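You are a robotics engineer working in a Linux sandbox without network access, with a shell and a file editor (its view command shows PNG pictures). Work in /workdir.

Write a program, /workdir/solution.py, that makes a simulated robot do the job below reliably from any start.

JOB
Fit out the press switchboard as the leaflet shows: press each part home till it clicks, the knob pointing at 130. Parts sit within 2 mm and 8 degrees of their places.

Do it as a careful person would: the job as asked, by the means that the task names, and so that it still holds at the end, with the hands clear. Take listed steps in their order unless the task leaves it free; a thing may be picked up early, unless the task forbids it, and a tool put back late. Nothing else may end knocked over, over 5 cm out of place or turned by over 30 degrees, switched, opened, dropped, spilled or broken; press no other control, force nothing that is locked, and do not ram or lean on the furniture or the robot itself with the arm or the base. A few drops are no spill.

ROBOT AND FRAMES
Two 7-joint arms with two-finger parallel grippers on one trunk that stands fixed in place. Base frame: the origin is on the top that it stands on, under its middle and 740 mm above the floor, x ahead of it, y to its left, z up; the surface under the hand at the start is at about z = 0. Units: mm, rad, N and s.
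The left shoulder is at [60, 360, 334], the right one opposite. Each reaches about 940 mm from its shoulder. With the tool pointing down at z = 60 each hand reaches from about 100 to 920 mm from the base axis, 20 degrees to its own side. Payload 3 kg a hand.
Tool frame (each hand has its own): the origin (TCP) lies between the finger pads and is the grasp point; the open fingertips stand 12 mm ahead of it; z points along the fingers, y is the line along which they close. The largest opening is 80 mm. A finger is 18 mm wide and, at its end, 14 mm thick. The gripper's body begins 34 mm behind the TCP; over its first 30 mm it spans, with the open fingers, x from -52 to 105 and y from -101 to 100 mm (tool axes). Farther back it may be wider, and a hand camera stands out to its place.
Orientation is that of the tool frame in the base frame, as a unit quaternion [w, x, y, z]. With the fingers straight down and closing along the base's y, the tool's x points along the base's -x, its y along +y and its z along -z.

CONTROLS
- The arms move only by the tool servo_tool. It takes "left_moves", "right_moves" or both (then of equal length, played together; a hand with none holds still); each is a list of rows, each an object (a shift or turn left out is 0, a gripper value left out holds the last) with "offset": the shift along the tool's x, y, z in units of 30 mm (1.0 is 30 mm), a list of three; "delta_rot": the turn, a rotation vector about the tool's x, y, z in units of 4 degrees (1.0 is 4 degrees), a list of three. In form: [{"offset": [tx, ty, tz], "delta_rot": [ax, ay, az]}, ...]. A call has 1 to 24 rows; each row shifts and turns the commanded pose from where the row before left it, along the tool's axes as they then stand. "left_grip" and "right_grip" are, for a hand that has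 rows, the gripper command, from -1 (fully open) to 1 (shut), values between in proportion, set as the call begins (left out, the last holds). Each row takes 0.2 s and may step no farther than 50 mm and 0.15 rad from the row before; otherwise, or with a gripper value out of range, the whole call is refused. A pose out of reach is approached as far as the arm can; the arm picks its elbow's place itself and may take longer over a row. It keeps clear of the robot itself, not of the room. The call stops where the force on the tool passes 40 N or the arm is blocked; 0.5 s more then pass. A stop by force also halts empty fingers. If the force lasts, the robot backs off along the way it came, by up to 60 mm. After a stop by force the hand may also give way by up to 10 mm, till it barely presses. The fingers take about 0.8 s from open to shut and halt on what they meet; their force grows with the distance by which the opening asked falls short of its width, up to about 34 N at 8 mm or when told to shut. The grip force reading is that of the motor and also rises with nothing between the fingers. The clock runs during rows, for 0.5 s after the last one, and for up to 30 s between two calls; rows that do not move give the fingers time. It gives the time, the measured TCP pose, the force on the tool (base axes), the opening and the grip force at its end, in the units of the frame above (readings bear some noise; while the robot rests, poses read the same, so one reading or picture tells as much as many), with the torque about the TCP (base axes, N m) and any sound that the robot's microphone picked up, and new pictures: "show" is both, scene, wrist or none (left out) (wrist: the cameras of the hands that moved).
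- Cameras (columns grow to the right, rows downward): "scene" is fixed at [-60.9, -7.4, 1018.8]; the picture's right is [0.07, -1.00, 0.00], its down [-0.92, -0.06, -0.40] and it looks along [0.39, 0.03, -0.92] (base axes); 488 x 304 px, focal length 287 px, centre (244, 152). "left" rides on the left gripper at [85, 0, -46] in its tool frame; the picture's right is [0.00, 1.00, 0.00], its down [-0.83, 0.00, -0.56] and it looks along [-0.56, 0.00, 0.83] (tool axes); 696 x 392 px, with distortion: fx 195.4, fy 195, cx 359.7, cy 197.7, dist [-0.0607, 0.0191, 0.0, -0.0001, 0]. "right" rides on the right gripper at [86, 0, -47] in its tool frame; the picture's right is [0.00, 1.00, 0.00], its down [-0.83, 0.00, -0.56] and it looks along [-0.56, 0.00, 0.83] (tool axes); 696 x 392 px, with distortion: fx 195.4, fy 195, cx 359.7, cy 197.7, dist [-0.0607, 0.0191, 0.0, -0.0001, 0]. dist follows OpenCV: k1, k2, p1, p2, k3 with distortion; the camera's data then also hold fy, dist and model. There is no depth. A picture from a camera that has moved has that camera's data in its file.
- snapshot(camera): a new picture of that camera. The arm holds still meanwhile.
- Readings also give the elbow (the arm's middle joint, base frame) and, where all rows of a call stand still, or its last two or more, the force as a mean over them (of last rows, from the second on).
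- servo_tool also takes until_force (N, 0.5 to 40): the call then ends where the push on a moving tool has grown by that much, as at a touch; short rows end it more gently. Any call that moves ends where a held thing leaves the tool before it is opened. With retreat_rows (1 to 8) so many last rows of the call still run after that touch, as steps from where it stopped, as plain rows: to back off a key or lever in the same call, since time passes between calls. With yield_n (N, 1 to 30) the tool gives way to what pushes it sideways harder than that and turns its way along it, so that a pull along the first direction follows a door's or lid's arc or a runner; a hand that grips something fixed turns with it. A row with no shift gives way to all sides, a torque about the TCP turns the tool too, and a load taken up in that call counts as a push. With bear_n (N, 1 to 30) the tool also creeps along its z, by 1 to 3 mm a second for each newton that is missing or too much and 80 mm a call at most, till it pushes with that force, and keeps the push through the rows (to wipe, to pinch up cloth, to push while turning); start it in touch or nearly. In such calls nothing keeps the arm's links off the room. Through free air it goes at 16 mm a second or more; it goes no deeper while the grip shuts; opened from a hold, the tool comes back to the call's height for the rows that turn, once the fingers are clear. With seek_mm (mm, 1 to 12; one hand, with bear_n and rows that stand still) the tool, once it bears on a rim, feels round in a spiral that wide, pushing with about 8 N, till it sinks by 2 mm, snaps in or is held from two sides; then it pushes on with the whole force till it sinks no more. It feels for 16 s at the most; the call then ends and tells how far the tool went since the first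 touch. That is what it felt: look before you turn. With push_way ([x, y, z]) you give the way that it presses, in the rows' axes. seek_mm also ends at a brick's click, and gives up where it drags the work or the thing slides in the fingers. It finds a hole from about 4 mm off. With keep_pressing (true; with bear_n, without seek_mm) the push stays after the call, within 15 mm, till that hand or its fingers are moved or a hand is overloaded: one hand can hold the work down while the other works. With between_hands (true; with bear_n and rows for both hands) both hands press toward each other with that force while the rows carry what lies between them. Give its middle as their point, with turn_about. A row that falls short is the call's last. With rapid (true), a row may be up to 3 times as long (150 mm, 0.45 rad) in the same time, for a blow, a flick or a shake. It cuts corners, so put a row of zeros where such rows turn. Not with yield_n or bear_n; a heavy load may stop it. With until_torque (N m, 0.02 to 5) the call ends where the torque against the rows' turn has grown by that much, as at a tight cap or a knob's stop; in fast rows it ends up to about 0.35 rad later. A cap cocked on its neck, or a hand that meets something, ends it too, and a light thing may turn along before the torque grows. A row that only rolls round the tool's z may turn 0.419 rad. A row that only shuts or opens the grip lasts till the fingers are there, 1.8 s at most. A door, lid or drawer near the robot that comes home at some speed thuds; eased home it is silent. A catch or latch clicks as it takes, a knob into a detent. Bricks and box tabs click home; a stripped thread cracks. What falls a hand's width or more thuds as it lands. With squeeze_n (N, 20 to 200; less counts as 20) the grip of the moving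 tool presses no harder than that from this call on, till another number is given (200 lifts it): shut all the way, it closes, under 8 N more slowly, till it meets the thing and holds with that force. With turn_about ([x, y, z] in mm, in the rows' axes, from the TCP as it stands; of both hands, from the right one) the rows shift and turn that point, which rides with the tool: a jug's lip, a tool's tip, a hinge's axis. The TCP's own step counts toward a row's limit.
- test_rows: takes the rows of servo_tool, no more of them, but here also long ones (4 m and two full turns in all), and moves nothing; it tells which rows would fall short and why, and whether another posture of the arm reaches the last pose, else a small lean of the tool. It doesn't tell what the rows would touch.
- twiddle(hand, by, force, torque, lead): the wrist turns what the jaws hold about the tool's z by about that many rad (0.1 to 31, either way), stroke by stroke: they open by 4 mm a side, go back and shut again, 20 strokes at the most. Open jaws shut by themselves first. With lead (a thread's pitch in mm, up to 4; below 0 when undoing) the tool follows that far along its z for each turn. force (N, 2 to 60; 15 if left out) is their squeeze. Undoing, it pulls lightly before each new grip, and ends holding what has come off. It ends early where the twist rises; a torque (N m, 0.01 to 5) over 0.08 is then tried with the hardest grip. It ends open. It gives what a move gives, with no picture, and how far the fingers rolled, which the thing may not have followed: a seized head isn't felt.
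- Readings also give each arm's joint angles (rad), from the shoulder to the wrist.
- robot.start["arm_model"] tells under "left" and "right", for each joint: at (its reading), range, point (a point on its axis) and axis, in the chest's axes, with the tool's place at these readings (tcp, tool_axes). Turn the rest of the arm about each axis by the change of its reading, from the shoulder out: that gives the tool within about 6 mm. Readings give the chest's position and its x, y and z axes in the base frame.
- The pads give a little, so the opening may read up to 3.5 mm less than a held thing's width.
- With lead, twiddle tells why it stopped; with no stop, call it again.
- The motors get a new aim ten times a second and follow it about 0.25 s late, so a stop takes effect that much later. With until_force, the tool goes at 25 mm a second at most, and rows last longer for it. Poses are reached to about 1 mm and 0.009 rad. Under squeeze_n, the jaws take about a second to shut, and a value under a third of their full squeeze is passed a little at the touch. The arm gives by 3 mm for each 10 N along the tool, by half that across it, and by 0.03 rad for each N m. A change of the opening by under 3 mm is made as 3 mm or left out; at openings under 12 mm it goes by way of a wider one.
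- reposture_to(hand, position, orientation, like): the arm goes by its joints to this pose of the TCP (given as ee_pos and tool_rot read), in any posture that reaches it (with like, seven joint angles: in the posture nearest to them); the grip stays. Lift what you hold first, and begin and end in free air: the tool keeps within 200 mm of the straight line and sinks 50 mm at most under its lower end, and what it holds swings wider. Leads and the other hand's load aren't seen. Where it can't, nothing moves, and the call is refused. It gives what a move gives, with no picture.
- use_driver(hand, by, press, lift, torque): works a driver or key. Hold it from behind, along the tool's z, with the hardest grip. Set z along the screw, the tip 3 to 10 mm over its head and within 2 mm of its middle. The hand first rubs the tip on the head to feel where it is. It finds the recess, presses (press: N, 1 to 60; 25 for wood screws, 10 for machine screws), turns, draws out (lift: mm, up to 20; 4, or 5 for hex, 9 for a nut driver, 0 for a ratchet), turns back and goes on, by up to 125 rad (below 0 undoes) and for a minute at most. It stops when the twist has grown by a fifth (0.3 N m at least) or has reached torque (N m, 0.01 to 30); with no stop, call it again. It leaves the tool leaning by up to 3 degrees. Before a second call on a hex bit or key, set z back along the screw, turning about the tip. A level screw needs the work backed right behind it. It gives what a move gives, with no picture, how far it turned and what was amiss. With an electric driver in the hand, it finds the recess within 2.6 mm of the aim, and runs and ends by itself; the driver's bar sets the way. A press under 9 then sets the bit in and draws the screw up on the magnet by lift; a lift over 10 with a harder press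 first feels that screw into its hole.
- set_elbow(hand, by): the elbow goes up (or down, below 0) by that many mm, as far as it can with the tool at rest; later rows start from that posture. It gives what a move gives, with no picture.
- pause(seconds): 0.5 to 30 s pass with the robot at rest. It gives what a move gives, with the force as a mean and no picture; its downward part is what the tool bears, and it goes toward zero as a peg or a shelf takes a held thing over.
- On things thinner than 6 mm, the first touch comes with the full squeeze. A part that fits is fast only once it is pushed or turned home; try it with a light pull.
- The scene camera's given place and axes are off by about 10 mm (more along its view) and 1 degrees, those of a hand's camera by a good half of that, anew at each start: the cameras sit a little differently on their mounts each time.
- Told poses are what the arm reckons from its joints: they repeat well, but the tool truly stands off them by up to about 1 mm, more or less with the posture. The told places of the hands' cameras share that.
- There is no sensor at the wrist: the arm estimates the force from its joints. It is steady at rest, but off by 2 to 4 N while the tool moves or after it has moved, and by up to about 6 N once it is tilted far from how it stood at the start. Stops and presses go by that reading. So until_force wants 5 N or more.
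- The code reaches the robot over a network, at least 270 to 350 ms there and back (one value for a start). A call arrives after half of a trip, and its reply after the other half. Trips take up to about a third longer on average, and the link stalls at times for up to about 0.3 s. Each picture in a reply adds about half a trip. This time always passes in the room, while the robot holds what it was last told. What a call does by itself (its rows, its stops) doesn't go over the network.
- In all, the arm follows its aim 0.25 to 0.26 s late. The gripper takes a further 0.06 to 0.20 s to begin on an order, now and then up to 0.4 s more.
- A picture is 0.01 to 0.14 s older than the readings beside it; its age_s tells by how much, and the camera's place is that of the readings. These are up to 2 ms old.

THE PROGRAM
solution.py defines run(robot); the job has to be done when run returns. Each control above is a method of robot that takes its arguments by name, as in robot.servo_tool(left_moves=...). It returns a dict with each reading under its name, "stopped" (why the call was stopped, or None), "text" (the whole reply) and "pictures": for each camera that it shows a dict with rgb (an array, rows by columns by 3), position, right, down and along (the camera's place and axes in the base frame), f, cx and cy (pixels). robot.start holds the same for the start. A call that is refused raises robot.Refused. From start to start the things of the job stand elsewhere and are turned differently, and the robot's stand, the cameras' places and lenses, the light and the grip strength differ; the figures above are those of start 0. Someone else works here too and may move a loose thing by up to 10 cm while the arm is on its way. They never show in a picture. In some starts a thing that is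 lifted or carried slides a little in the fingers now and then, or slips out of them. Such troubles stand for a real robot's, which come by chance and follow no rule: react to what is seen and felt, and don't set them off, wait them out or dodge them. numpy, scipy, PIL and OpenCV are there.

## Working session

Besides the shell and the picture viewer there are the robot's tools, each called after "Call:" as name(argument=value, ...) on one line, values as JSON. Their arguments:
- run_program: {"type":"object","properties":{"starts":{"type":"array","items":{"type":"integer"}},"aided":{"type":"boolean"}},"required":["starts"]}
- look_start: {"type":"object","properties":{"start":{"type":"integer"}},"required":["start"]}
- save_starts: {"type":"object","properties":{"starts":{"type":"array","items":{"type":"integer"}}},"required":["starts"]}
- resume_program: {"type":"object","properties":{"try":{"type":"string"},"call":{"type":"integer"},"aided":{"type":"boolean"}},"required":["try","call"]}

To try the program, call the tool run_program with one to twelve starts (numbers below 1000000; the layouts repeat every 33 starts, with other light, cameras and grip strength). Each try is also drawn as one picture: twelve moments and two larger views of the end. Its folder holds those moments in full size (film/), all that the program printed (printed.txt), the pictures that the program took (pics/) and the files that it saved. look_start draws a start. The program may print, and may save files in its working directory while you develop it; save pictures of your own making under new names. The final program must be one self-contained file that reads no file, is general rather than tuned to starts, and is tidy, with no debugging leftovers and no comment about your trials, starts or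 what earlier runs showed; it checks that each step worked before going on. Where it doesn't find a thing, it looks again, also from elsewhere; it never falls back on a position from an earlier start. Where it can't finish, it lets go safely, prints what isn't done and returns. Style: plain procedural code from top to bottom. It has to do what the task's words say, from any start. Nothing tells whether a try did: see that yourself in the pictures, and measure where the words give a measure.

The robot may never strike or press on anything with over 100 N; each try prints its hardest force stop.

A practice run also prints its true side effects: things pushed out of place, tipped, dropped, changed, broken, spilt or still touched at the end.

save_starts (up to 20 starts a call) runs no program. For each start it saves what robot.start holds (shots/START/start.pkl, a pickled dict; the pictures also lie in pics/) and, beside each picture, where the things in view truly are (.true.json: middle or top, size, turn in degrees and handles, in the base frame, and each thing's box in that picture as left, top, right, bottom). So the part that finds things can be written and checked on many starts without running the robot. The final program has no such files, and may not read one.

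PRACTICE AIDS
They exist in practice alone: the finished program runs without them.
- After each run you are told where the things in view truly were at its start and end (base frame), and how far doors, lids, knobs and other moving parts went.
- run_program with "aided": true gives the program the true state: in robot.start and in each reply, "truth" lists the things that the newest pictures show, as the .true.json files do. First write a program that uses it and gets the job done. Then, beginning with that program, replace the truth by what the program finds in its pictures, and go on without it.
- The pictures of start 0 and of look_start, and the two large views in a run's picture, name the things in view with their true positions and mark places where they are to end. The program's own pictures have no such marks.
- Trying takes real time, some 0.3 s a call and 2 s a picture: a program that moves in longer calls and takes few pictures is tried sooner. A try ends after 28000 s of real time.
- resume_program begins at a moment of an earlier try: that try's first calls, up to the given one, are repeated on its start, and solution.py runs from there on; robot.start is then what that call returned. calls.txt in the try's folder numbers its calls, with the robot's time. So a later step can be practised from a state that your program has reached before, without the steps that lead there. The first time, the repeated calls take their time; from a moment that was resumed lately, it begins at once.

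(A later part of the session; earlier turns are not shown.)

```bash
cd /workdir && cat dev/p2_models.py
```

```text
# ---------------------------------------------------------------- shapes

def solid(points, colour):
    """A convex solid of one colour."""
    hull = ConvexHull(points)
    points = np.asarray(points, float)[hull.vertices]
    middle = (points.min(0) + points.max(0)) / 2
    return {"points": points, "planes": np.unique(hull.equations.round(5), axis=0), "colour": colour,
            "middle": middle, "radius": np.linalg.norm(points - middle, axis=1).max()}


def box(x, y, z0, z1, colour, at=(0, 0), edge=0.0):
    """A box of x by y between two heights, its edges rounded by edge."""
    core = lattice((edge - x / 2, x / 2 - edge), (edge - y / 2, y / 2 - edge), (z0 + edge, z1 - edge))
    bulge = unit([way for way in lattice(*[(-1, 0, 1)] * 3) if way.any()]) * edge * 1.03
    return solid((core[:, None] + bulge).reshape(-1, 3) + [*at, 0], colour)


def prism(outline, z0, z1, colour, at=(0, 0)):
    return solid([[x + at[0], y + at[1], z] for x, y in outline for z in (z0, z1)], colour)


def lathe(profile, colour, at=(0, 0), sides=24):
    """A round solid from (diameter, height) pairs."""
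    angles = np.arange(sides) * 2 * np.pi / sides
    grow = 2 / (1 + np.cos(np.pi / sides))
    return solid([[at[0] + grow * d / 2 * np.cos(a), at[1] + grow * d / 2 * np.sin(a), z]
                  for d, z in profile for a in angles], colour)


def bevelled(x, y, cut=3.5):
    return [(sx * (x / 2 - a), sy * (y / 2 - cut + a)) for sx in (-1, 1) for sy in (-1, 1) for a in (0, cut)]


def pins(places):
    return [lathe([(3.6, 0), (3.6, -10), (2.4, -11)], "brass", at, 8) for at in places]


def lamp(colour):
    return [lathe([(22, 0), (20.3, 13.5), (18, 16.5), (13, 18)], colour), lathe([(12.2, 0), (12.2, -9.5), (10, -11)], "brass")]


# Each part in its own frame: the origin on the face that it sits on, the axes those of the switchboard.
RELAY_PINS, TIMER_PINS = [(10, 8), (10, -8), (-10, 0)], [(12, 13), (12, -13), (-12, 6), (-12, -6)]
SHAPES = {
    "fuse": [box(60, 24, 0, 8, "white", edge=1.5), box(44, 14.4, 5, 26, "white", edge=2.5)]
    + [box(9.6, 2.2, -11, 0, "brass", (x, 0), 0.6) for x in (-19, 19)],
    "relay": [box(36, 30, 0, 42, "orange", edge=2), prism([(10.5, 0), (-8.5, 9), (-8.5, -9)], 41.5, 42.4, "white"),
              box(0.7, 24, 15, 27, "label", (-17.9, 0))] + pins(RELAY_PINS),
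    "timer": [box(44, 44, 0, 56, "blue", edge=2), lathe([(33, 55.5), (33, 56.3)], "white"),
              prism([(15.7, 0), (-0.8, 2.9), (-0.8, -2.9)], 56, 56.5, "red"), box(0.7, 36, 22, 34, "label", (-21.9, 0))]
    + pins(TIMER_PINS),
    "red lamp": lamp("red"),
    "green lamp": lamp("green"),
    "knob": [lathe([(32, 0.2), (32, 12), (30, 18.5), (28, 19.7)], "black"), lathe([(27, 19), (27, 20)], "face"),
             lathe([(31, 0), (31, 1)], "face"), box(11.7, 2.6, 19, 20.3, "white", (7.8, 0)),
             lathe([(6.6, -0.1), (6.6, 1)], "hole", sides=12)],
    "cover": [box(29, 59, 0, 22, "yellow", edge=0.6)]}
ROUND = ("red lamp", "green lamp", "knob")
HULLS = {kind: solid(np.vstack([shape["points"] for shape in shapes]), None) for kind, shapes in SHAPES.items()}
# How each part shows from afar: its hue, the height of its middle and its area.
LOOKS = {"fuse": ("grey", 21, 1150), "relay": ("orange", 25, 1650), "timer": ("blue", 34, 2400),
         "red lamp": ("red", 18, 350), "green lamp": ("green", 18, 400), "knob": ("grey", 17, 520),
         "cover": ("yellow", 23, 1900)}
# The directions, in a part's own frame, that point down when it lies on a flat top.
SIDES = [(1, 0, 0), (-1, 0, 0), (0, 1, 0), (0, -1, 0)]
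RESTS = {"fuse": [(0, 0.961, 0.276), (0, -0.961, 0.276), (0, 0, 1)], "relay": SIDES + [(0, 0, 1)],
         "timer": SIDES + [(0, 0, 1), (0, 0, -1)], "red lamp": [(0.998, 0, 0.07), (0, 0, 1)],
         "green lamp": [(0.998, 0, 0.07), (0, 0, 1)], "knob": [(1, 0, 0), (0, 0, 1), (0, 0, -1)],
         "cover": SIDES + [(0, 0, 1), (0, 0, -1)]}

# The switchboard's frame lies on the table under its middle. The seats stand in the leaflet's order.
SEATS = [("fuse", (40, 62, 66)), ("fuse", (40, 112, 66)), ("relay", (45, -10, 66)), ("timer", (45, -92, 66)),
         ("red lamp", (-48, 112, 65)), ("green lamp", (-48, 62, 65)), ("knob", (-52, -10, 54)),
         ("cover", (-52, -92, 52))]
MAT_TOP, STAND_TOP, PANEL_TOP, SOCKET_TOP = 12.0, 26.0, 52.0, 66.0
STANDS = [(36, 30, (60, 300)), (44, 44, (60, 210)), (64, 26, (-55, 205)), (64, 26, (-55, 270)),
          (24, 24, (-65, -200)), (24, 24, (-65, -260))]
SLOTS = [(40 + x, y) for y in (62, 112) for x in (-19, 19)]
HOLES = [(45 + x, y - 10) for x, y in RELAY_PINS] + [(45 + x, y - 92) for x, y in TIMER_PINS]
PANEL = box(190, 280, MAT_TOP - 1, PANEL_TOP, "panel", edge=3)
FITTINGS = ([prism(bevelled(68, 28), PANEL_TOP, SOCKET_TOP, "white", (40, y)) for y in (62, 112)]
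            + [prism(bevelled(42, 36), PANEL_TOP, SOCKET_TOP, "brown", (45, -10)),
               prism(bevelled(50, 50), PANEL_TOP, SOCKET_TOP, "brown", (45, -92)),
               box(21.5, 50, PANEL_TOP, 66, "white", (-52, -92), 1),
               lathe([(6, PANEL_TOP), (6, 64.5)], "brass", (-52, -10))]
            + [lathe([(24, PANEL_TOP), (24, 65)], "panel", (-48, y)) for y in (62, 112)])
MARKS = ([box(10.5, 3, 65.5, 66.1, "hole", at) for at in SLOTS]
         + [lathe([(4, 65.5), (4, 66.1)], "hole", at, 10) for at in HOLES]
         + [lathe([(13.6, 64.5), (13.6, 65.4)], "hole", (-48, y)) for y in (62, 112)]
         + [lathe([(15.6, PANEL_TOP), (15.6, 54.2)], "brass", (-52, -10))]
         + [lathe([(8.2, 66), (8.2, 67.6)], "brass", (-52, y - 92), 12) for y in (-16, 0, 16)])
SWITCHBOARD = [PANEL] + FITTINGS + MARKS
UNDERLAY = [box(280, 760, 0, MAT_TOP, "mat")] + [box(x, y, MAT_TOP, STAND_TOP, "wood", at) for x, y, at in STANDS]
LEAFLET = solid(carry(pose([142, 0, 0], about(1, np.radians(27))), lattice((0, 5), (-480, 60), (0, 300))), "label")


def middle_of(kind, at):
    return carry(at, HULLS[kind]["middle"])


def rest_ways(kind, down):
    """The part's resting directions; those of a round part turned toward a given one."""
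    spin = about(2, np.arctan2(down[1], down[0]) if kind in ROUND else 0.0)
    return unit(RESTS[kind]) @ spin.T


def ground_under(board, place):
    on_mat = np.all(np.abs(carry(inverse(board), place)[:2]) < [140, 380])
    return carry(board, carry(inverse(board), place) * [1, 1, 0] + [0, 0, MAT_TOP * on_mat])[2]


def laid(kind, rot, down, place, ground):
    """The pose nearest to rot in which a direction of the part points down, its middle over a place on the ground."""
    rot = Rotation.align_vectors([-UP], [rot @ down])[0].as_matrix() @ rot
    origin = place - rot @ HULLS[kind]["middle"]
    return pose([origin[0], origin[1], ground + (HULLS[kind]["points"] @ down).max()], rot)


def bounds(shape, frame):
    return block(shape["points"].min(0), shape["points"].max(0), frame)


def part_blocks(kind, at):
    return [bounds(shape, at) for shape in SHAPES[kind] if np.ptp(shape["points"], axis=0).min() > 1.5]


def obstacles(job, without=None, hand=None):
    """Blocks for the bench, the camera's post, the wall with its shelf and all that stands on the bench."""
    blocks = [block([-300, -1500, -60], [900, 1500, 0]), block([-110, -45, 0], [85, 45, 120]),
              block([-200, -25, 0], [10, 35, 1100])]
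    if job["board"] is None:
        return blocks + [block([150, -1500, 0], [900, 1500, 130]), block([540, -1500, 0], [900, 1500, 270]),
                         block([670, -1500, 0], [900, 1500, 900]), block([360, -1500, 665], [900, 1500, 900])]
    board = job["board_for"].get(hand, job["board"])
    blocks += [block([355, -1500, 0], [500, 1500, 1200], board), block([50, -510, 665], [400, 510, 1000], board)]
    bracket = board @ pose([150, 0, 667], about(1, np.radians(35)))
    blocks += [block([0, y - 30, -10], [280, y + 30, 100], bracket) for y in (-378, 378)]
    blocks += [bounds(shape, board) for shape in UNDERLAY + [PANEL] + FITTINGS]
    leaflet = board @ pose([142, 0, 0], about(1, np.radians(27)))
    blocks += [block([0, -480, 0], [60, 60, 300], leaflet), block([-160, 485, 0], [190, 840, 42], board)]
    blocks += job["clutter"]
    for part in job["parts"]:
        if part is not without and part["pose"] is not None and not part["held"]:
            blocks += part_blocks(part["kind"], part["pose"]) if part["exact"] else [
                block(part["pose"][:3, 3] - [32, 32, 30], part["pose"][:3, 3] + [32, 32, 35])]
    return blocks
```

```bash
cd /workdir && cat dev/p3_arm.py
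```

```text
# ---------------------------------------------------------------- the arms' geometry

SHOULDER = {"left": np.array([60.0, 360.0, 334.0]), "right": np.array([60.0, -360.0, 334.0])}
SENSE = {"left": np.array([-1, 1, -1, 1, -1, 1, -1.0]), "right": np.ones(7)}
UPPER_ARM, FOREARM, WRIST = np.array([82.5, 0, 316]), np.array([-82.5, 0, 384]), np.array([-88.0, 0, 207])
JOINT_LOW = np.array([-2.862, -1.728, -2.862, 0.105, -2.862, -0.576, -3.648])
JOINT_HIGH = np.array([2.862, 1.728, 2.862, 3.037, 2.862, 2.6, 2.077])
PARKED = np.array([-1.1, -0.65, 0.0, 2.4, 0.0, 1.39, -0.8])
CAMERA = pose([85, 0, -46], np.array([[0, 1, 0], [-0.8266, 0, -0.5628], [-0.5628, 0, 0.8266]]).T)

# Balls (x, y, z, radius) that cover the links, each in the frame that it rides on.
LINK_BALLS = [np.array(balls, float) for balls in (
    [[-85, 0, -290, 85], [-10, 0, -280, 85], [0, 0, -190, 66], [0, 0, -110, 64]],
    [[0, -60, -10, 66], [0, 60, 0, 66], [0, 0, 0, 62]],
    [[0, 15, 85, 62], [0, 0, 165, 60], [20, 15, 240, 62], [82, 52, 316, 60], [82, -52, 316, 60]],
    [[-65, -15, 75, 62], [-82, 0, 160, 58]],
    [[0, 45, -160, 48], [0, 80, -85, 42], [0, 70, 0, 56], [0, 0, 0, 56]],
    [[-88, 0, -20, 52], [-88, 0, 25, 48], [-88, 0, 65, 46]],
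    [[0, y, z, 30] for y in (-78, -39, 0, 39, 78) for z in (-58, -98)]
    + [[0, 65, -142, 30], [-42, 0, -66, 26], [88, 0, -64, 25], [50, 0, -86, 12]]
    + [[0, y, z, 15] for y in (-52, -18, 18, 52) for z in (-22, 0)])]
RADII = np.concatenate([balls[:, 3] for balls in LINK_BALLS])
LINK_OF = np.concatenate([[i] * len(balls) for i, balls in enumerate(LINK_BALLS)])
SELF_PAIRS = np.nonzero((LINK_OF[None] >= LINK_OF[:, None] + 4) | ((LINK_OF[:, None] == 0) & (LINK_OF[None] == 3)))


def hand_points(width):
    """Points on the two fingers, opened to this width, and on the rest of the hand, in the tool frame."""
    sections = [(12, 7, 0, 13), (9.5, 9, 0, 14), (2, 9, 0, 14), (-6, 9, 0, 15), (-15, 10, 9, 21), (-25, 10.5, 12, 26),
                (-34, 10.5, 2, 26)]
    fingers = np.vstack([lattice((-x, 0, x), side * (width / 2 + np.linspace(inner, outer, 3)), [z])
                         for z, x, inner, outer in sections for side in (-1, 1)])
    along = np.linspace(-102, 102, 17)
    ring = np.linspace(0, 2 * np.pi, 12, endpoint=False)
    body = np.vstack([
        lattice((-17, 0, 17), along, [-34]), lattice((-20, 20), along, (-42, -62, -85, -110)),
        lattice((-52, -42, -33), (-17, -6, 6, 17), [-46]), lattice([-52], (-17, -6, 6, 17), (-58, -70, -83)),
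        carry(pose([88, 0, -63], CAMERA[:3, :3]), lattice((-15, 0, 15), (-13, 0, 13), (-13, 0, 13))),
        [[35, 0, -88], [50, 0, -82], [65, 0, -76]],
        np.column_stack([44 * np.cos(ring), 44 * np.sin(ring), np.full(12, -116)])])
    return fingers, body


def link_frames(hand, joints):
    """Places and axes of the links, from the foot to the tool, for postures (n, 7)."""
    q = np.atleast_2d(joints) * SENSE[hand]
    shoulder = np.broadcast_to(SHOULDER[hand], (len(q), 3))
    first = about(2, q[:, 0])
    upper = first @ about(1, q[:, 1]) @ about(2, q[:, 2])
    elbow = shoulder + upper @ UPPER_ARM
    fore = upper @ about(1, q[:, 3])
    wrist = elbow + fore @ FOREARM
    fifth = fore @ about(2, q[:, 4])
    sixth = fifth @ about(1, q[:, 5])
    return [(shoulder, np.broadcast_to(np.eye(3), first.shape)), (shoulder, first), (shoulder, upper), (elbow, fore),
            (wrist, fifth), (wrist, sixth), (wrist + sixth @ WRIST, sixth @ about(2, q[:, 6]))]


def tool_pose(hand, joints):
    place, rot = link_frames(hand, joints)[-1]
    return pose(place[0], rot[0])


def ball_places(hand, joints):
    return np.concatenate([place[:, None] + balls[:, :3] @ rot.transpose(0, 2, 1)
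                           for (place, rot), balls in zip(link_frames(hand, joints), LINK_BALLS)], 1)


def postures(hand, tool, steps=72):
    """All postures that reach a tool pose, for a row of angles of the last joint."""
    q7 = np.linspace(JOINT_LOW[6] + 0.08, JOINT_HIGH[6] - 0.08, steps) * SENSE[hand][6]
    sixth = tool[:3, :3] @ about(2, -q7)
    reach = tool[:3, 3] - sixth @ WRIST - SHOULDER[hand]
    a, b = np.linalg.norm(UPPER_ARM), np.linalg.norm(FOREARM)
    cos_bend = ((reach ** 2).sum(1) - a * a - b * b) / (2 * a * b)
    q4 = np.arccos(np.clip(cos_bend, -1, 1)) + np.arctan2(82.5, 316) + np.arctan2(82.5, 384)
    in_fore = about(1, -q4) @ UPPER_ARM + FOREARM
    in_sixth = np.einsum("nji,nj->ni", sixth, reach)
    sin5 = -in_sixth[:, 1] / in_fore[:, 0]
    valid = (np.abs(cos_bend) < 1) & (np.abs(sin5) < 1)
    q4, q7, sixth, in_fore, in_sixth, sin5 = (v[valid] for v in (q4, q7, sixth, in_fore, in_sixth, sin5))
    found = []
    for q5 in (np.arcsin(sin5), np.pi - np.arcsin(sin5)):
        q6 = np.arctan2(in_fore[:, 0] * np.cos(q5), in_fore[:, 2]) - np.arctan2(in_sixth[:, 0], in_sixth[:, 2])
        upper = sixth @ about(1, -q6) @ about(2, -q5) @ about(1, -q4)
        for s in (1, -1):
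            found.append(np.column_stack([
                np.arctan2(s * upper[:, 1, 2], s * upper[:, 0, 2]), s * np.arccos(np.clip(upper[:, 2, 2], -1, 1)),
                np.arctan2(s * upper[:, 2, 1], -s * upper[:, 2, 0]), q4, q5, q6, q7]))
    q = np.vstack(found) * SENSE[hand]
    q[:, :6] = (q[:, :6] + np.pi) % (2 * np.pi) - np.pi
    return q[np.all((q > JOINT_LOW + 0.05) & (q < JOINT_HIGH - 0.05), axis=1)]


def joints_of(job, hand):
    return np.array(job["now"][hand + "_joint angles"])


def other(hand):
    return HANDS[1 - HANDS.index(hand)]


def room_left(hand, joints, blocks, other_joints, links=7):
    """Least distance of the arm's first links from the room, and of the arm from itself and the other arm."""
    balls = ball_places(hand, joints).astype(np.float32)
    moving = (LINK_OF > 1) & (LINK_OF < links)
    to_room = clearance(balls[:, moving], blocks, RADII[moving])
    i, j = SELF_PAIRS
    to_self = (np.linalg.norm(balls[:, i] - balls[:, j], axis=2) - RADII[i] - RADII[j]).min(1)
    others = ball_places(other(hand), other_joints)[0].astype(np.float32)
    squares = (balls ** 2).sum(2)[:, :, None] + (others ** 2).sum(1) - 2 * balls @ others.T
    to_other = (np.sqrt(np.maximum(squares, 0)) - RADII[:, None] - RADII).min((1, 2))
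    return to_room, np.minimum(to_self, to_other - 10)


def strain(hand, joints, blocks):
    """How awkward postures are: near limits, stretched, elbow low or close to something. Infinite if unsafe."""
    to_room, to_robot = room_left(hand, joints, blocks, PARKED, links=6)
    margin = np.minimum(joints - JOINT_LOW, JOINT_HIGH - joints)
    elbow_height = link_frames(hand, joints)[3][0][:, 2]
    cost = (np.maximum(0, 1 - margin / 0.35) ** 2).sum(1) * 2 + np.maximum(0, 1.2 - joints[:, 3]) * 3
    cost += np.maximum(0, 560 - elbow_height) / 200 + 0.1 * joints[:, 2] ** 2 + 0.05 * joints[:, 4] ** 2
    cost += np.maximum(0, 45 - to_room) / 25 + np.maximum(0, 45 - to_robot) / 25
    return np.where((to_room > 12) & (to_robot > 12), cost, np.inf)


def best_posture(hand, tools, blocks, near=None):
    """The posture at the first of some nearby tool poses from which the rest are reached most easily; its cost."""
    cost = later = None
    for tool in tools[::-1]:
        q = postures(hand, tool)
        if not len(q):
            return None, np.inf
        own = strain(hand, q, blocks)
        if later is not None:
            change = np.abs(q[:, None] - later[None]).max(2)
            own = np.maximum(own, np.where(change < 0.7, cost + np.maximum(0, change - 0.3) * 3, np.inf).min(1))
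        cost, later = own, q
    total = cost if near is None else cost + 0.25 * np.linalg.norm(later - near, axis=1)
    best = total.argmin()
    return (later[best], total[best]) if np.isfinite(total[best]) else (None, np.inf)


# ---------------------------------------------------------------- moving

def measured(job, hand):
    w, x, y, z = job["now"][hand + "_tool_rot"]
    return pose(job["now"][hand + "_ee_pos"], Rotation.from_quat([x, y, z, w]).as_matrix())


def opening(job, hand):
    return job["now"][hand + "_gripper_width"]


def note_reply(job, hand, reply, aim):
    """Keep a reply and the pose that the hand is now told to hold; True if it got there."""
    job["now"] = reply
    if reply.get("heard"):
        job["heard"].append(str(reply["heard"]))
    distance, angle = gap(aim, measured(job, hand))
    arrived = not reply["stopped"] and distance < 4 and angle < 0.04
    job["aim"][hand] = aim if arrived else measured(job, hand)
    return arrived


def move(job, hand, goal, step=20.0, **options):
    """Move the tool on a straight line, by step mm a row; True if it got there."""
    start = job["aim"][hand]
    distance, angle = gap(start, goal)
    count = int(np.clip(np.ceil(max(distance / step, angle / 0.1)), 1, 24))
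    twist = turn_vector(start[:3, :3].T @ goal[:3, :3]) / count
    stride = start[:3, :3].T @ (goal[:3, 3] - start[:3, 3]) / count
    rows = [{"offset": (turn(-k * twist) @ stride / 30).tolist(), "delta_rot": (np.degrees(twist) / 4).tolist()}
            for k in range(count)]
    return note_reply(job, hand, job["robot"].servo_tool(**{hand + "_moves": rows}, **options), goal)


def hold_still(job, hand, rows=1, **options):
    return note_reply(job, hand, job["robot"].servo_tool(**{hand + "_moves": [{}] * rows}, **options), job["aim"][hand])


def set_opening(job, hand, width, **options):
    hold_still(job, hand, **{hand + "_grip": float(np.clip(1 - width / 40, -1, 1))}, **options)


def path_room(job, hand, starts, ends, blocks):
    """Least clearance, beyond what its ends have, along each straight way through the joints."""
    share = np.linspace(0, 1, 15)[None, :, None]
    q = (starts[:, None] * (1 - share) + ends[:, None] * share).reshape(-1, 7)
    to_room, to_robot = room_left(hand, q, blocks, joints_of(job, other(hand)))
    if job["held"][hand]:
        place, rot = link_frames(hand, q)[-1]
        to_room = np.minimum(to_room, clearance((place + rot[:, :, 2] * 10)[:, None], blocks, 40.0))
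    spare = []
    for room, wanted in ((to_room, 30), (to_robot, 18)):
        room = room.reshape(len(starts), -1)
        easing = np.minimum(room[:, :1] - 3 + 60 * share[..., 0], room[:, -1:] - 3 + 60 * (1 - share[..., 0]))
        spare.append((room - np.minimum(wanted, easing)).min(1))
    return np.minimum(*spare)


def find_path(job, hand, start, goal, blocks):
    """Postures to go through, the goal last, so that the arm keeps clear; None if there is no way."""
    if path_room(job, hand, start[None], goal[None], blocks)[0] >= 0:
        return [goal]
    random = np.random.default_rng(0)
    easy = np.array([0, -0.3, 0, 2.0, 0, 1.3, 0])
    from_start, to_goal = [], []
    for spread in (0.2, 0.35, 0.5, 0.7, 0.9):
        share, lift = random.uniform(0, 1, (2, 80, 1))
        via = start * (1 - share) + goal * share
        via += (easy - via) * lift * [0, 1, 0.6, 1, 0.6, 1, 0] + random.normal(0, spread, via.shape) * 0.6
        via = np.clip(via, JOINT_LOW + 0.15, JOINT_HIGH - 0.15)
        to_room, to_robot = room_left(hand, via, blocks, joints_of(job, other(hand)))
        via = via[(to_room > 50) & (to_robot > 25)]
        if not len(via):
            continue
        first = path_room(job, hand, np.tile(start, (len(via), 1)), via, blocks) >= 0
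        second = path_room(job, hand, via, np.tile(goal, (len(via), 1)), blocks) >= 0
        if np.any(first & second):
            return [min(via[first & second], key=lambda v: np.linalg.norm(v - start) + np.linalg.norm(v - goal)), goal]
        from_start += list(via[first])
        to_goal += list(via[second])
        pairs = sorted(itertools.product(from_start, to_goal), key=lambda p: np.linalg.norm(p[0] - p[1]))[:60]
        if pairs:
            free = path_room(job, hand, *np.array(pairs).transpose(1, 0, 2), blocks) >= 0
            if free.any():
                return [*pairs[free.argmax()], goal]
    return None


def swing(job, hand, joints, tool):
    """One move by the joints, halved while the tool would stray far from a straight line."""
    start = joints_of(job, hand)
    places = link_frames(hand, np.linspace(start, joints, 9))[-1][0]
    stray = np.linalg.norm(places - np.linspace(places[0], places[-1], 9), axis=1).max()
    if stray > 150 or places[:, 2].min() < min(places[0, 2], places[-1, 2]) - 35:
        middle = (start + joints) / 2
        if not swing(job, hand, middle, tool_pose(hand, middle)):
            return False
    x, y, z, w = Rotation.from_matrix(tool[:3, :3]).as_quat().tolist()
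    try:
        reply = job["robot"].reposture_to(hand=hand, position=tool[:3, 3].tolist(), orientation=[w, x, y, z],
                                          like=joints.tolist())
    except job["robot"].Refused as refusal:
        log(job, "refused", hand, np.round(start, 2), np.round(joints, 2), refusal)  # DEV
        return False
    if np.abs(np.array(reply[hand + "_joint angles"]) - joints).max() > 0.3 or reply["stopped"]:  # DEV
        log(job, "swing differs", hand, np.round(joints, 2), reply[hand + "_joint angles"], reply["stopped"])  # DEV
    return note_reply(job, hand, reply, tool)


def travel(job, hand, joints, tool=None):
    """Bring the arm to a posture through free air, the other arm parked first; True if it got there."""
    if joints is not PARKED and np.abs(joints_of(job, other(hand)) - PARKED).max() > 0.4:
        travel(job, other(hand), PARKED)
    path = find_path(job, hand, joints_of(job, hand), joints, obstacles(job))
    if path is None:
        log(job, "no path", hand, np.round(joints_of(job, hand), 2), np.round(joints, 2))  # DEV
        return False
    tools = [tool_pose(hand, q) for q in path[:-1]] + [tool_pose(hand, joints) if tool is None else tool]
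    for q, at in zip(path, tools):
        before = joints_of(job, hand)
        if not swing(job, hand, q, at):
            if job["now"]["stopped"]:
                swing(job, hand, before, tool_pose(hand, before))
            return False
    return True


def viewpoints(job, hand, eye, target, blocks):
    """Ways to hold the camera at eye with the target in view and clear of the fingers, the easiest first."""
    ahead = unit(np.asarray(target, float) - eye)
    base = unit(np.cross(ahead, [0.3, 1, 0.1]))
    found = []
    for roll in np.arange(12) * np.pi / 6:
        right = turn(ahead * roll) @ base
        for nod in (0.05, 0.4):
            camera = pose(eye, np.column_stack([right, np.cross(ahead, right), ahead]) @ about(0, -nod))
            tool = camera @ inverse(CAMERA)
            tool[:3, :3] = turn(turn_vector(tool[:3, :3]))
            hand_balls = LINK_BALLS[-1]
            if clearance(carry(tool, hand_balls[:, :3]), blocks, hand_balls[:, 3]) < 22:
                continue
            joints, cost = best_posture(hand, [tool], blocks, near=joints_of(job, hand))
            if joints is not None:
                found.append((cost + nod, joints, tool))
    return sorted(found, key=lambda way: way[0])
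```

```bash
cd /workdir && cat dev/p4_vision.py
```

```text
# ---------------------------------------------------------------- pictures

TONES = {"panel": (1.66, 0, 0.03), "white": (1.78, 0, 0.02), "label": (1.7, 0.02, 0.04), "mat": (1.49, -0.27, 0),
         "wood": (1.57, 0.28, 0.04), "brown": (1.44, 0.3, -0.03), "brass": (1.5, 0.65, 0.3), "hole": (1.05, 0.08, 0),
         "orange": (1.49, 0.87, 0.14), "blue": (1.5, -0.62, -0.05), "red": (1.4, 0.88, -0.48), "hand": (1.6, 0, 0),
         "green": (1.42, -0.25, 0.7), "black": (1.25, 0, 0), "face": (1.42, 0, 0), "yellow": (1.55, 1.0, 0.55)}
# Gloss fades a colour along a curve in the plane of the two hue axes.
HUES = {"mat": [(-0.33, 0), (-0.17, 0)], "wood": [(0.17, 0.03), (0.3, 0.02), (0.42, 0.09)],
        "grey": [(-0.02, 0.01), (0.02, 0.04)], "cloth": [(-0.22, -0.1), (-0.4, -0.15)],
        "orange": [(0.3, -0.09), (0.65, 0.03), (1.4, 0.4)], "yellow": [(0.42, 0.2), (1.4, 0.85)],
        "red": [(0.2, -0.2), (0.9, -0.5), (1.3, -0.45)], "green": [(-0.12, 0.25), (-0.2, 0.6), (-0.5, 1.0)],
        "blue": [(-0.47, -0.07), (-1.0, 0)]}
TAKEN_FOR = {"grey": ("panel", "white", "black", "face", "hole", "brown"), "orange": ("brown",), "yellow": ("brass",)}
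TONE_AXES = np.array([[0.12, 0.12, 0.12], [0.7, 0, -0.7], [-0.5, 1, -0.5]], np.float32).T
TABLE = box(900, 2400, -30, 0, "wood")
FINGER = [solid(lattice((-9, 9), (0, 14), (-6, 12)), "hand"),
          solid(np.vstack([lattice((-9.5, 9.5), (0, 15), [-6]), lattice((-10.5, 10.5), (12, 26), [-25])]), "hand"),
          solid(np.vstack([lattice((-11, 11), (12, 27), [-25]), lattice((-11, 11), (0, 27), [-36])]), "hand")]


def tone(rgb):
    """Brightness (given little weight), red against blue and green against both, on a log scale."""
    return np.log(np.asarray(rgb, np.float32) + 8) @ TONE_AXES


def make_view(hand, picture, tool, width):
    axes = np.column_stack([picture["right"], picture["down"], picture["along"]])
    return {"hand": hand, "rgb": picture["rgb"].astype(np.float32), "tool": tool, "width": width,
            "told": pose(picture["position"], turn(turn_vector(axes))), "bend": picture["dist"][:2],
            "focal": np.array([picture["f"], picture["fy"]]), "centre": np.array([picture["cx"], picture["cy"]])}


def camera_of(job, view):
    return view["told"] @ job["mount"][view["hand"]]


def bend(view, flat):
    square = np.minimum((flat * flat).sum(-1, keepdims=True), 6)
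    return 1 + view["bend"][0] * square + view["bend"][1] * square * square


def project(view, camera, points):
    local = (np.asarray(points, float) - camera[:3, 3]) @ camera[:3, :3]
    flat = local[..., :2] / np.maximum(local[..., 2:], 1)
    return flat * bend(view, flat) * view["focal"] + view["centre"]


def rays_through(view, camera, pixels):
    flat = seen = (pixels - view["centre"]) / view["focal"]
    for _ in range(6):
        flat = seen / bend(view, flat)
    return unit(np.concatenate([flat, np.ones_like(flat[..., :1])], -1)) @ camera[:3, :3].T


def in_picture(view, pixels, margin=2):
    return np.all((pixels > margin) & (pixels < np.array(view["rgb"].shape[1::-1]) - 1 - margin), axis=-1)


def sample(image, pixels):
    return cv2.remap(image, np.clip(pixels, -9, 9999).astype(np.float32), None, cv2.INTER_LINEAR,
                     borderMode=cv2.BORDER_REPLICATE)


def fingers_of(view):
    return [(FINGER, view["tool"] @ pose([0, side * view["width"] / 2, 0], about(2, (side < 0) * np.pi)))
            for side in (-1, 1)]


def cast(groups, eye, rays):
    """For each ray, the distance to the first solid that it meets and that solid's number (-1 for none)."""
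    depth, hit, first = np.full(len(rays), np.inf), np.full(len(rays), -1), 0
    for shapes, frame in groups:
        start, ways = (eye - frame[:3, 3]) @ frame[:3, :3], rays @ frame[:3, :3]
        towards = np.array([shape["middle"] for shape in shapes]) - start
        spare = (towards ** 2).sum(1) - [shape["radius"] ** 2 for shape in shapes]
        close = np.maximum(towards @ ways.T, 0) ** 2 > spare[:, None]
        for k in np.nonzero(close.any(1))[0]:
            which, planes = np.nonzero(close[k])[0], shapes[k]["planes"]
            rate = planes[:, :3] @ ways[which].T + 1e-12
            reach = -(planes[:, :3] @ start + planes[:, 3])[:, None] / rate
            enter, leave = np.where(rate < 0, reach, -np.inf).max(0), np.where(rate > 0, reach, np.inf).min(0)
            nearer = (enter < leave) & (enter > 0) & (enter < depth[which])
            depth[which[nearer]], hit[which[nearer]] = enter[nearer], first + k
        first += len(shapes)
    return depth, hit


# ---------------------------------------------------------------- fitting shapes to edges

def outline(view, camera, shapes, frame, others, spacing):
    """Points on the visible outlines of some solids, with the change of tone that is expected across them."""
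    found = []
    for number, shape in enumerate(shapes):
        points = carry(frame, shape["points"])
        local = (points - camera[:3, 3]) @ camera[:3, :3]
        if local[:, 2].min() < 10:
            continue
        flat = local[:, :2] / local[:, 2:] * view["focal"]
        order = cv2.convexHull(flat.astype(np.float32), returnPoints=False)[:, 0]
        order = np.append(order, order[0])
        run = np.append(0, np.cumsum(np.linalg.norm(np.diff(flat[order], axis=0), axis=1)))
        count = int(np.clip(run[-1] / spacing, 8, 120))
        marks = (np.arange(count) + 0.5) * run[-1] / count
        side = np.searchsorted(run, marks) - 1
        share = ((marks - run[side]) / (run[side + 1] - run[side]))[:, None]
        a, b = points[order[side]], points[order[side + 1]]
        found.append(np.column_stack([a + (b - a) * share, unit(b - a), np.full((count, 2), (number, run[-1] / count))]))
    found = np.vstack(found) if found else np.zeros((0, 8))
    points, number = found[:, :3], found[:, 6].astype(int)
    pixels = project(view, camera, points)
    normals = unit(project(view, camera, points + 0.05 * found[:, 3:6]) - pixels)[:, ::-1] * [1, -1]
    groups = [(shapes, frame)] + fingers_of(view) + others
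    colours = np.array([shape["colour"] for solids, _ in groups for shape in solids] + ["wood"])
    probes = pixels + normals * np.array([-0.6, 1.2, -3.5, 3.5])[:, None, None]
    depth, hit = (v.reshape(4, -1) for v in cast(groups, camera[:3, 3], rays_through(view, camera, probes).reshape(-1, 3)))
    distance = np.linalg.norm(points - camera[:3, 3], axis=1)
    covered = (colours[hit] == "hand") & (depth < distance + 3)
    keep = (hit[0] == number) & (colours[hit[1]] != colours[number]) & ~covered.any(0) & in_picture(view, pixels, 4)
    keep &= (depth[1] > distance - 4) & (colours[hit[1]] != "hand")
    tones = np.array([TONES[colour] for colour in colours])
    return {"points": points[keep], "pixels": pixels[keep], "normals": normals[keep], "number": number[keep],
            "length": found[keep, 7], "change": (tones[number] - tones[hit[1]])[keep]}


def find_edges(view, edge, reach):
    """How far out along each normal the expected edge is found, and how clearly (0 to 1)."""
    steps = np.arange(-2 * reach - 4, 2 * reach + 4.1) / 2
    along = edge["normals"][:, None, ::-1] * [0.7, -0.7]
    places = edge["pixels"][:, None] + edge["normals"][:, None] * steps[:, None]
    profile = (sample(view["rgb"], places + along) + sample(view["rgb"], places - along)) / 2
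    tones = tone(profile)
    change, drop = tones[:, :-4] - tones[:, 4:], np.linalg.norm(profile[:, :-4] - profile[:, 4:], axis=2)
    size = np.linalg.norm(change, axis=2)
    likeness = np.maximum((change * unit(edge["change"])[:, None]).sum(2) / (size + 1e-6), 0)
    peak = (drop[:, 1:-1] >= drop[:, :-2]) & (drop[:, 1:-1] >= drop[:, 2:])
    clear = (likeness * size / (size + 0.04 + 0.1 * np.linalg.norm(edge["change"], axis=1)[:, None]))[:, 1:-1] * peak
    best = (clear * np.exp(-0.35 * (steps[3:-3] / reach) ** 2)).argmax(1)
    before, at, after = np.take_along_axis(drop, best[:, None] + np.arange(3), 1).T
    fine = np.clip((after - before) / np.maximum(2 * (2 * at - before - after), 1e-3), -0.5, 0.5)
    return steps[3:-3][best] + fine / 2, clear[np.arange(len(best)), best]


def nudged(frame, change, centre):
    rot = turn(change[3:])
    return pose(centre + rot @ (frame[:3, 3] - centre) + change[:3], rot @ frame[:3, :3])


def fit(job, views, shapes, frame, others, reaches, spread=np.diag([30, 30, 30, 1, 1, 1]), prior=None, calibrate=False):
    """Move some solids onto their edges in the views, searching so many pixels wide in each round.

    The pose is drawn toward the prior; the columns of spread are the shifts and turns by which it may be off.
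    With calibrate, the camera's mount is corrected too. Returns the pose, the share of the outline that
    was found and the evidence for the fit.
    """
    prior = frame if prior is None else prior
    slips = np.zeros((len(views), 3))
    size = 12 + 3 * len(views)
    for reach in reaches:
        rows, errors, clarity, lengths = [np.zeros((0, size))], [[]], [[]], [[]]
        for k, view in enumerate(views):
            camera = shifted(camera_of(job, view), slips[k])
            edge = outline(view, camera, shapes, frame, others, 2 + reach / 3)
            if not len(edge["points"]):
                continue
            offset, clear = find_edges(view, edge, reach)
            moved = project(view, camera, edge["points"][:, None] + 0.1 * np.eye(3)) - edge["pixels"][:, None]
            slope = (moved * edge["normals"][:, None]).sum(2) / 0.1
            row = np.zeros((len(offset), size))
            row[:, :3], row[:, 3:6] = slope, np.cross(edge["points"] - frame[:3, 3], slope)
            if calibrate:
                row[:, 6:9] = -slope @ camera[:3, :3]
                row[:, 9:12] = -np.cross(edge["points"] - camera[:3, 3], slope) @ camera[:3, :3]
            row[:, 12 + 3 * k:15 + 3 * k] = -slope
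            for pile, values in ((rows, row), (errors, offset), (clarity, clear), (lengths, edge["length"])):
                pile.append(values)
        rows, errors, clarity, lengths = (np.concatenate(pile) for pile in (rows, errors, clarity, lengths))
        mount = job["mount"][views[0]["hand"]]
        ties = np.diag([0] * 6 + [1 / 7, 1 / 7, 1 / 14, 80, 80, 80] + [1 / 0.4] * slips.size)
        ties[:6, :6] = np.linalg.inv(spread)
        strayed = ties @ np.concatenate([frame[:3, 3] - prior[:3, 3], turn_vector(frame[:3, :3] @ prior[:3, :3].T),
                                         mount[:3, 3], turn_vector(mount[:3, :3]), slips.ravel()])
        change = np.zeros(size)
        for tolerance in np.maximum(reach * np.array([0.6, 0.4, 0.3, 0.2, 0.15]), 0.5):
            weight = lengths * clarity / (1 + ((errors - rows @ change) / tolerance) ** 2) ** 2
            change = np.linalg.solve(rows.T @ (rows * weight[:, None]) + ties.T @ ties,
                                     rows.T @ (errors * weight) - ties.T @ strayed)
        frame = nudged(frame, change[:6], frame[:3, 3])
        slips += change[12:].reshape(-1, 3)
        if calibrate:
            job["mount"][views[0]["hand"]] = mount @ pose(change[6:9], turn(change[9:12]))
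    agreed = clarity * np.exp(-((errors - rows @ change) / 1.0) ** 2)
    return frame, (agreed * lengths).sum() / (lengths.sum() + 20), ((agreed - 0.3) * lengths).sum()


# ---------------------------------------------------------------- the switchboard

def spot_board(job, view):
    """The switchboard's rough pose, by matching its look from above to a picture, and how well it matches."""
    grid = lattice(np.arange(-120, 121, 4), np.arange(-168, 169, 4), [0]).reshape(61, 85, 3)
    shapes = SWITCHBOARD + UNDERLAY + [TABLE]
    eye = np.array([0, 0, 1e4])
    hit = cast([(shapes, pose())], eye, unit(grid.reshape(-1, 3) - eye))[1]
    pattern = np.array([TONES[shape["colour"]] for shape in shapes], np.float32)[hit].reshape(grid.shape)
    tones, camera = tone(cv2.GaussianBlur(view["rgb"], (0, 0), 1)), camera_of(job, view)
    steps = np.arange(-640, 641, 4.0)
    field = np.stack([*np.meshgrid(steps, steps, indexing="ij"), np.zeros((len(steps),) * 2)], -1)
    found = []
    for yaw in np.radians(np.arange(-40, 41, 2)):
        frame = pose([camera[0, 3], camera[1, 3], PANEL_TOP], about(2, yaw))
        match = cv2.matchTemplate(sample(tones, project(view, camera, carry(frame, field))), pattern, cv2.TM_CCOEFF_NORMED)
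        row, column = np.unravel_index(match.argmax(), match.shape)
        found.append((match.max(), pose(carry(frame, field[row + 30, column + 42]) * [1, 1, 0], frame[:3, :3])))
    return max(found, key=lambda entry: entry[0])[::-1]


# ---------------------------------------------------------------- finding the parts

def bench_of(job, hand):
    """The bench with all that is fixed to it, as groups of solids."""
    return [(SWITCHBOARD + UNDERLAY + [TABLE, LEAFLET], job["board_for"].get(hand, job["board"]))]


def scenery(job, hand, without):
    return bench_of(job, hand) + [(SHAPES[part["kind"]], part["pose"]) for part in job["parts"]
                                  if part["exact"] and not part["held"] and part is not without]


def seen_at(job, view, pixels, groups):
    """The colour and the place in the switchboard's frame of what the known things would show at some pixels."""
    camera, groups = camera_of(job, view), groups + fingers_of(view)
    rays = rays_through(view, camera, pixels)
    depth, hit = cast(groups, camera[:3, 3], rays)
    colours = np.array([shape["colour"] for shapes, _ in groups for shape in shapes] + ["hand"])[hit]
    return colours, carry(inverse(job["board"]), camera[:3, 3] + rays * np.minimum(depth, 5000)[:, None])


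def hue_mask(job, view, hues):
    """Where a picture has one of these hues, once its colour cast is taken from the mat, bench and panel."""
    if "hue" not in view:
        tones = tone(cv2.GaussianBlur(view["rgb"], (0, 0), 0.8))
        pixels = lattice(*(np.arange(4, size, 8) for size in tones.shape[1::-1]))
        colours, places = seen_at(job, view, pixels, bench_of(job, view["hand"]))
        plain = np.isin(colours, ("mat", "wood", "panel")) & np.all(np.abs(places[:, :2] - [-30, 0]) < [190, 460], 1)
        columns, rows = pixels[plain].astype(int).T
        if plain.any():
            tones -= np.median(tones[rows, columns] - [TONES[colour] for colour in colours[plain]], axis=0)
        curves = [np.vstack([np.linspace(a, b, 25) for a, b in zip(way, way[1:])]) for way in HUES.values()]
        cells = lattice(np.arange(150), np.arange(150)) / 50 - 1.5
        table = np.argmin([cKDTree(curve).query(cells)[0] for curve in curves], axis=0).reshape(150, 150)
        index = np.clip(np.round((tones[..., 1:] + 1.5) * 50), 0, 149).astype(int)
        view["hue"], view["brightness"] = table[index[..., 0], index[..., 1]], tones[..., 0]
    return np.isin(view["hue"], [list(HUES).index(hue) for hue in hues])


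def patches(job, view, part, hues):
    """The pixels of each patch of some hues that no known thing explains."""
    darkest, brightest = {"fuse": (1.3, 3), "knob": (0, 1.7)}.get(part["kind"], (0, 3))
    mask = hue_mask(job, view, hues) & (view["brightness"] > darkest) & (view["brightness"] < brightest)
    mask = cv2.morphologyEx(mask.astype(np.uint8), cv2.MORPH_OPEN, np.ones((3, 3), np.uint8))
    pixels = np.argwhere(mask)[:, ::-1]
    colours, places = seen_at(job, view, pixels, scenery(job, view["hand"], part))
    known = np.isin(colours, ["hand", "label", *hues, *(colour for hue in hues for colour in TAKEN_FOR.get(hue, ()))])
    known |= np.any(np.abs(places[:, :2] - [-10, 0]) > [340, 620], axis=1)
    mask[pixels[known, 1], pixels[known, 0]] = 0
    pixels = pixels[~known]
    labels = cv2.connectedComponents(cv2.dilate(mask, np.ones((3, 3), np.uint8)))[1][pixels[:, 1], pixels[:, 0]]
    return [pixels[labels == label] for label in np.nonzero(np.bincount(labels) > 14)[0]]


def sightings(job, views, part):
    """Places where the views agree on something of the part's colour and size, each with a score, best first."""
    hue, height, area = LOOKS[part["kind"]]
    found = []
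    for number, view in enumerate(views):
        camera = camera_of(job, view)
        for pixels in patches(job, view, part, [hue]):
            ray, right, down = rays_through(view, camera, pixels.mean(0) + [[0, 0], [1, 0], [0, 1]])
            distance = (camera[2, 3] - height) / max(-ray[2], 0.05)
            misfit = np.log(len(pixels) * np.linalg.norm(np.cross(right - ray, down - ray)) * distance ** 2 / area) / 0.6
            filled = len(pixels) / (np.pi * cv2.minEnclosingCircle(pixels.astype(np.float32))[1] ** 2)
            quality = np.exp(-misfit ** 2 / 2) * min(1, filled / (0.6 if part["kind"] in ROUND else 0.3)) ** 2
            if hue == "grey":
                brightness = np.median(view["brightness"][pixels[:, 1], pixels[:, 0]])
                quality *= (brightness > 1.54) == (part["kind"] == "fuse")
            if quality > 0.1:
                found.append([*(camera[:3, 3] + ray * distance), quality, number])
            job.get("dev_areas", []).append((part["kind"], camera[:3, 3] + ray * distance, area * np.exp(misfit * 0.6), filled, np.median(view["brightness"][pixels[:, 1], pixels[:, 0]])))  # DEV
    found, places = np.array(found).reshape(-1, 5), []
    for place in found[:, :3]:
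        votes = np.zeros((len(views), 2))
        for number, view in enumerate(views):
            camera, own = camera_of(job, view), found[found[:, 4] == number]
            pixel = project(view, camera, place[None])
            weight = min(1, 300 / np.linalg.norm(place - camera[:3, 3])) ** 2 * (unit(camera[:3, 3] - place)[2])
            vote = (own[:, 3] * np.exp(-(np.linalg.norm(own[:, :3] - place, axis=1) / (12 + height)) ** 2)).max(initial=0)
            hidden = seen_at(job, view, pixel, bench_of(job, view["hand"]))[0][0] not in ("mat", "wood")
            votes[number] = vote, weight * (vote > 0.1 or (in_picture(view, pixel, 12)[0] and not hidden))
        places.append((votes[:, 0] @ votes[:, 1] / (votes[:, 1].sum() + 0.3), place))
    places.sort(key=lambda entry: -entry[0])
    return [(score, place) for k, (score, place) in enumerate(places)
            if all(np.linalg.norm(place - better) > 32 for _, better in places[:k])]


def touching_planes(job, views, part, place):
    """Planes (normal, offset) through the cameras that touch the part's patch near a place."""
    planes = []
    for view in views:
        camera = camera_of(job, view)
        distance = np.linalg.norm(place - camera[:3, 3])
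        ahead = (place - camera[:3, 3]) / distance
        hues = [LOOKS[part["kind"]][0]] + ["yellow"] * ("lamp" in part["kind"])
        rays = [rays_through(view, camera, pixels) for pixels in patches(job, view, part, hues)]
        spreads = [np.linalg.norm(ray - ahead, axis=1) * distance / HULLS[part["kind"]]["radius"] for ray in rays]
        weights = [np.exp(-spread ** 2).sum() for spread in spreads]
        rays = [ray[spread < 1.5] for ray, spread, weight in zip(rays, spreads, weights) if weight > max(5, max(weights) / 4)]
        if rays:
            rays = np.vstack(rays)
            sides = np.array([turn(ahead * a) @ unit(np.cross(ahead, [1, 0.3, 0])) for a in np.arange(16) * np.pi / 8])
            normals = unit(sides - ((rays @ sides.T) / (rays @ ahead)[:, None]).max(0)[:, None] * ahead)
            planes.append(np.column_stack([normals, normals @ camera[:3, 3]]))
    return planes


def rough_poses(kind, planes, count):
    """Different poses in which the part's coloured body touches the planes best."""
    body = [shape["points"] for shape in SHAPES[kind] if shape["colour"] == SHAPES[kind][0]["colour"] or "lamp" in kind]
    points = solid(np.vstack(body), None)["points"].astype(np.float32)
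    heights = np.linspace(-1, 1, 400)
    axes = about(2, np.arange(400) * np.pi * (3 - 5 ** 0.5)) @ about(1, np.arccos(heights))
    spins = about(2, np.zeros(1) if kind in ROUND else np.arange(18) * np.pi / 18)
    rots = (axes[:, None] @ spins).reshape(-1, 3, 3)
    normals = planes[:, :3]
    room = planes[:, 3] - np.array([((normal @ rots).astype(np.float32) @ points.T).max(1) for normal in normals]).T
    weight = np.ones_like(room)
    for _ in range(5):
        system = np.einsum("rm,mij->rij", weight, normals[:, :, None] * normals[:, None]) + 1e-6 * np.eye(3)
        places = np.linalg.solve(system, ((weight * room) @ normals)[..., None])[..., 0]
        weight = 1 / (1 + ((places @ normals.T - room) / 2) ** 2)
    cost, found = -np.log(weight).sum(1), []
    for _ in range(count):
        best = cost.argmin()
        found.append(pose(places[best], rots[best]))
        for variant in lookalikes(kind, found[-1]):
            alike = (rots * variant[:3, :3]).sum(1)
            cost[alike[:, 2] > 0.93 if kind in ROUND else alike.sum(1) > 2.85] = np.inf
    return found


def lookalikes(kind, at):
    """Poses in which the part's body has the same outline."""
    middle = pose(SHAPES[kind][0]["middle"])
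    flips = (0, np.pi) if kind in ("relay", "timer", "knob", "cover") else (0,)
    spins = np.arange(4) * np.pi / 2 if kind == "timer" else (0,) if kind in ROUND else (0, np.pi)
    return [at @ middle @ pose(rot=about(0, flip) @ about(2, spin)) @ inverse(middle) for flip in flips for spin in spins]


def pointer_turned(job, views, at):
    """The knob's pose, turned about its axis so that its pointer lies on the brightest streak of its top."""
    angles = np.radians(np.arange(0, 360, 2))
    streaks = carry(at, lattice(np.arange(4, 14), (0, -3.2, 3.2), [20]) @ about(2, angles).transpose(0, 2, 1))
    score = np.zeros(len(angles))
    for view in views:
        camera = camera_of(job, view)
        facing = max(0, unit(camera[:3, 3] - carry(at, [0, 0, 20])) @ at[:3, 2])
        values = tone(sample(view["rgb"], project(view, camera, streaks)))[..., 0].reshape(len(angles), -1, 3)
        score += facing * np.median(values[..., 0] - values[..., 1:].max(2), axis=1)
    return at @ pose(rot=about(2, angles[score.argmax()]))


def resting_poses(board, kind, at):
    """The poses in which the part could lie flat where it is, the most alike first."""
    ways, middle = rest_ways(kind, -at[2, :3]), middle_of(kind, at)
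    return [laid(kind, at[:3, :3], way, middle, ground_under(board, middle)) for way in ways[np.argsort(ways @ at[2, :3])]]


def settled_fit(job, views, part, at, reaches):
    """A fit of the whole part, held flat on the ground unless the edges show that it leans."""
    kind, others = part["kind"], scenery(job, views[0]["hand"], part)
    free = fit(job, views, SHAPES[kind], at, others, reaches)
    flat = resting_poses(job["board_for"][views[0]["hand"]], kind, free[0])[0]
    if gap(flat, free[0])[1] > 0.2 or abs(middle_of(kind, flat)[2] - middle_of(kind, free[0])[2]) > 1.9:
        return free
    flat = fit(job, views, SHAPES[kind], flat, others, (2, 2), np.diag([30, 30, 0.5, 0.004, 0.004, 1]))
    return (*flat[:2], max(flat[2], free[2]) + 8) if flat[1] > free[1] - 0.04 else free


def pose_from_views(job, views, part, place):
    """The part's pose near a place, from two or more views, and the share of its outline that they confirm."""
    kind, others = part["kind"], scenery(job, views[0]["hand"], part)
    planes = touching_planes(job, views, part, place)
    if len(planes) < 2:
        return None, 0
    starts = rough_poses(kind, np.vstack(planes), 6)
    if kind in ROUND:
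        starts += resting_poses(job["board"], kind, starts[0])
    plain = SHAPES[kind][:{"relay": 1, "timer": 1, "knob": 3}.get(kind)]
    rough = sorted((fit(job, views, plain, at, others, (5, 3, 2)) for at in starts), key=lambda result: -result[2])
    options = [at for result in rough[:5 if kind == "knob" else 1] for at in lookalikes(kind, result[0])]
    if kind == "knob":
        options = [pointer_turned(job, views, at) for at in options]
    if kind in ("fuse", "cover"):
        options = [max(options, key=lambda at: at[2, 2])]
    results = sorted((settled_fit(job, views, part, at, (2, 2)) for at in options), key=lambda result: -result[2])
    job["dev"] = [round(r[2]) for r in results if r is results[0] or gap(r[0], results[0][0])[1] > 0.4]  # DEV
    return results[0][:2]
```

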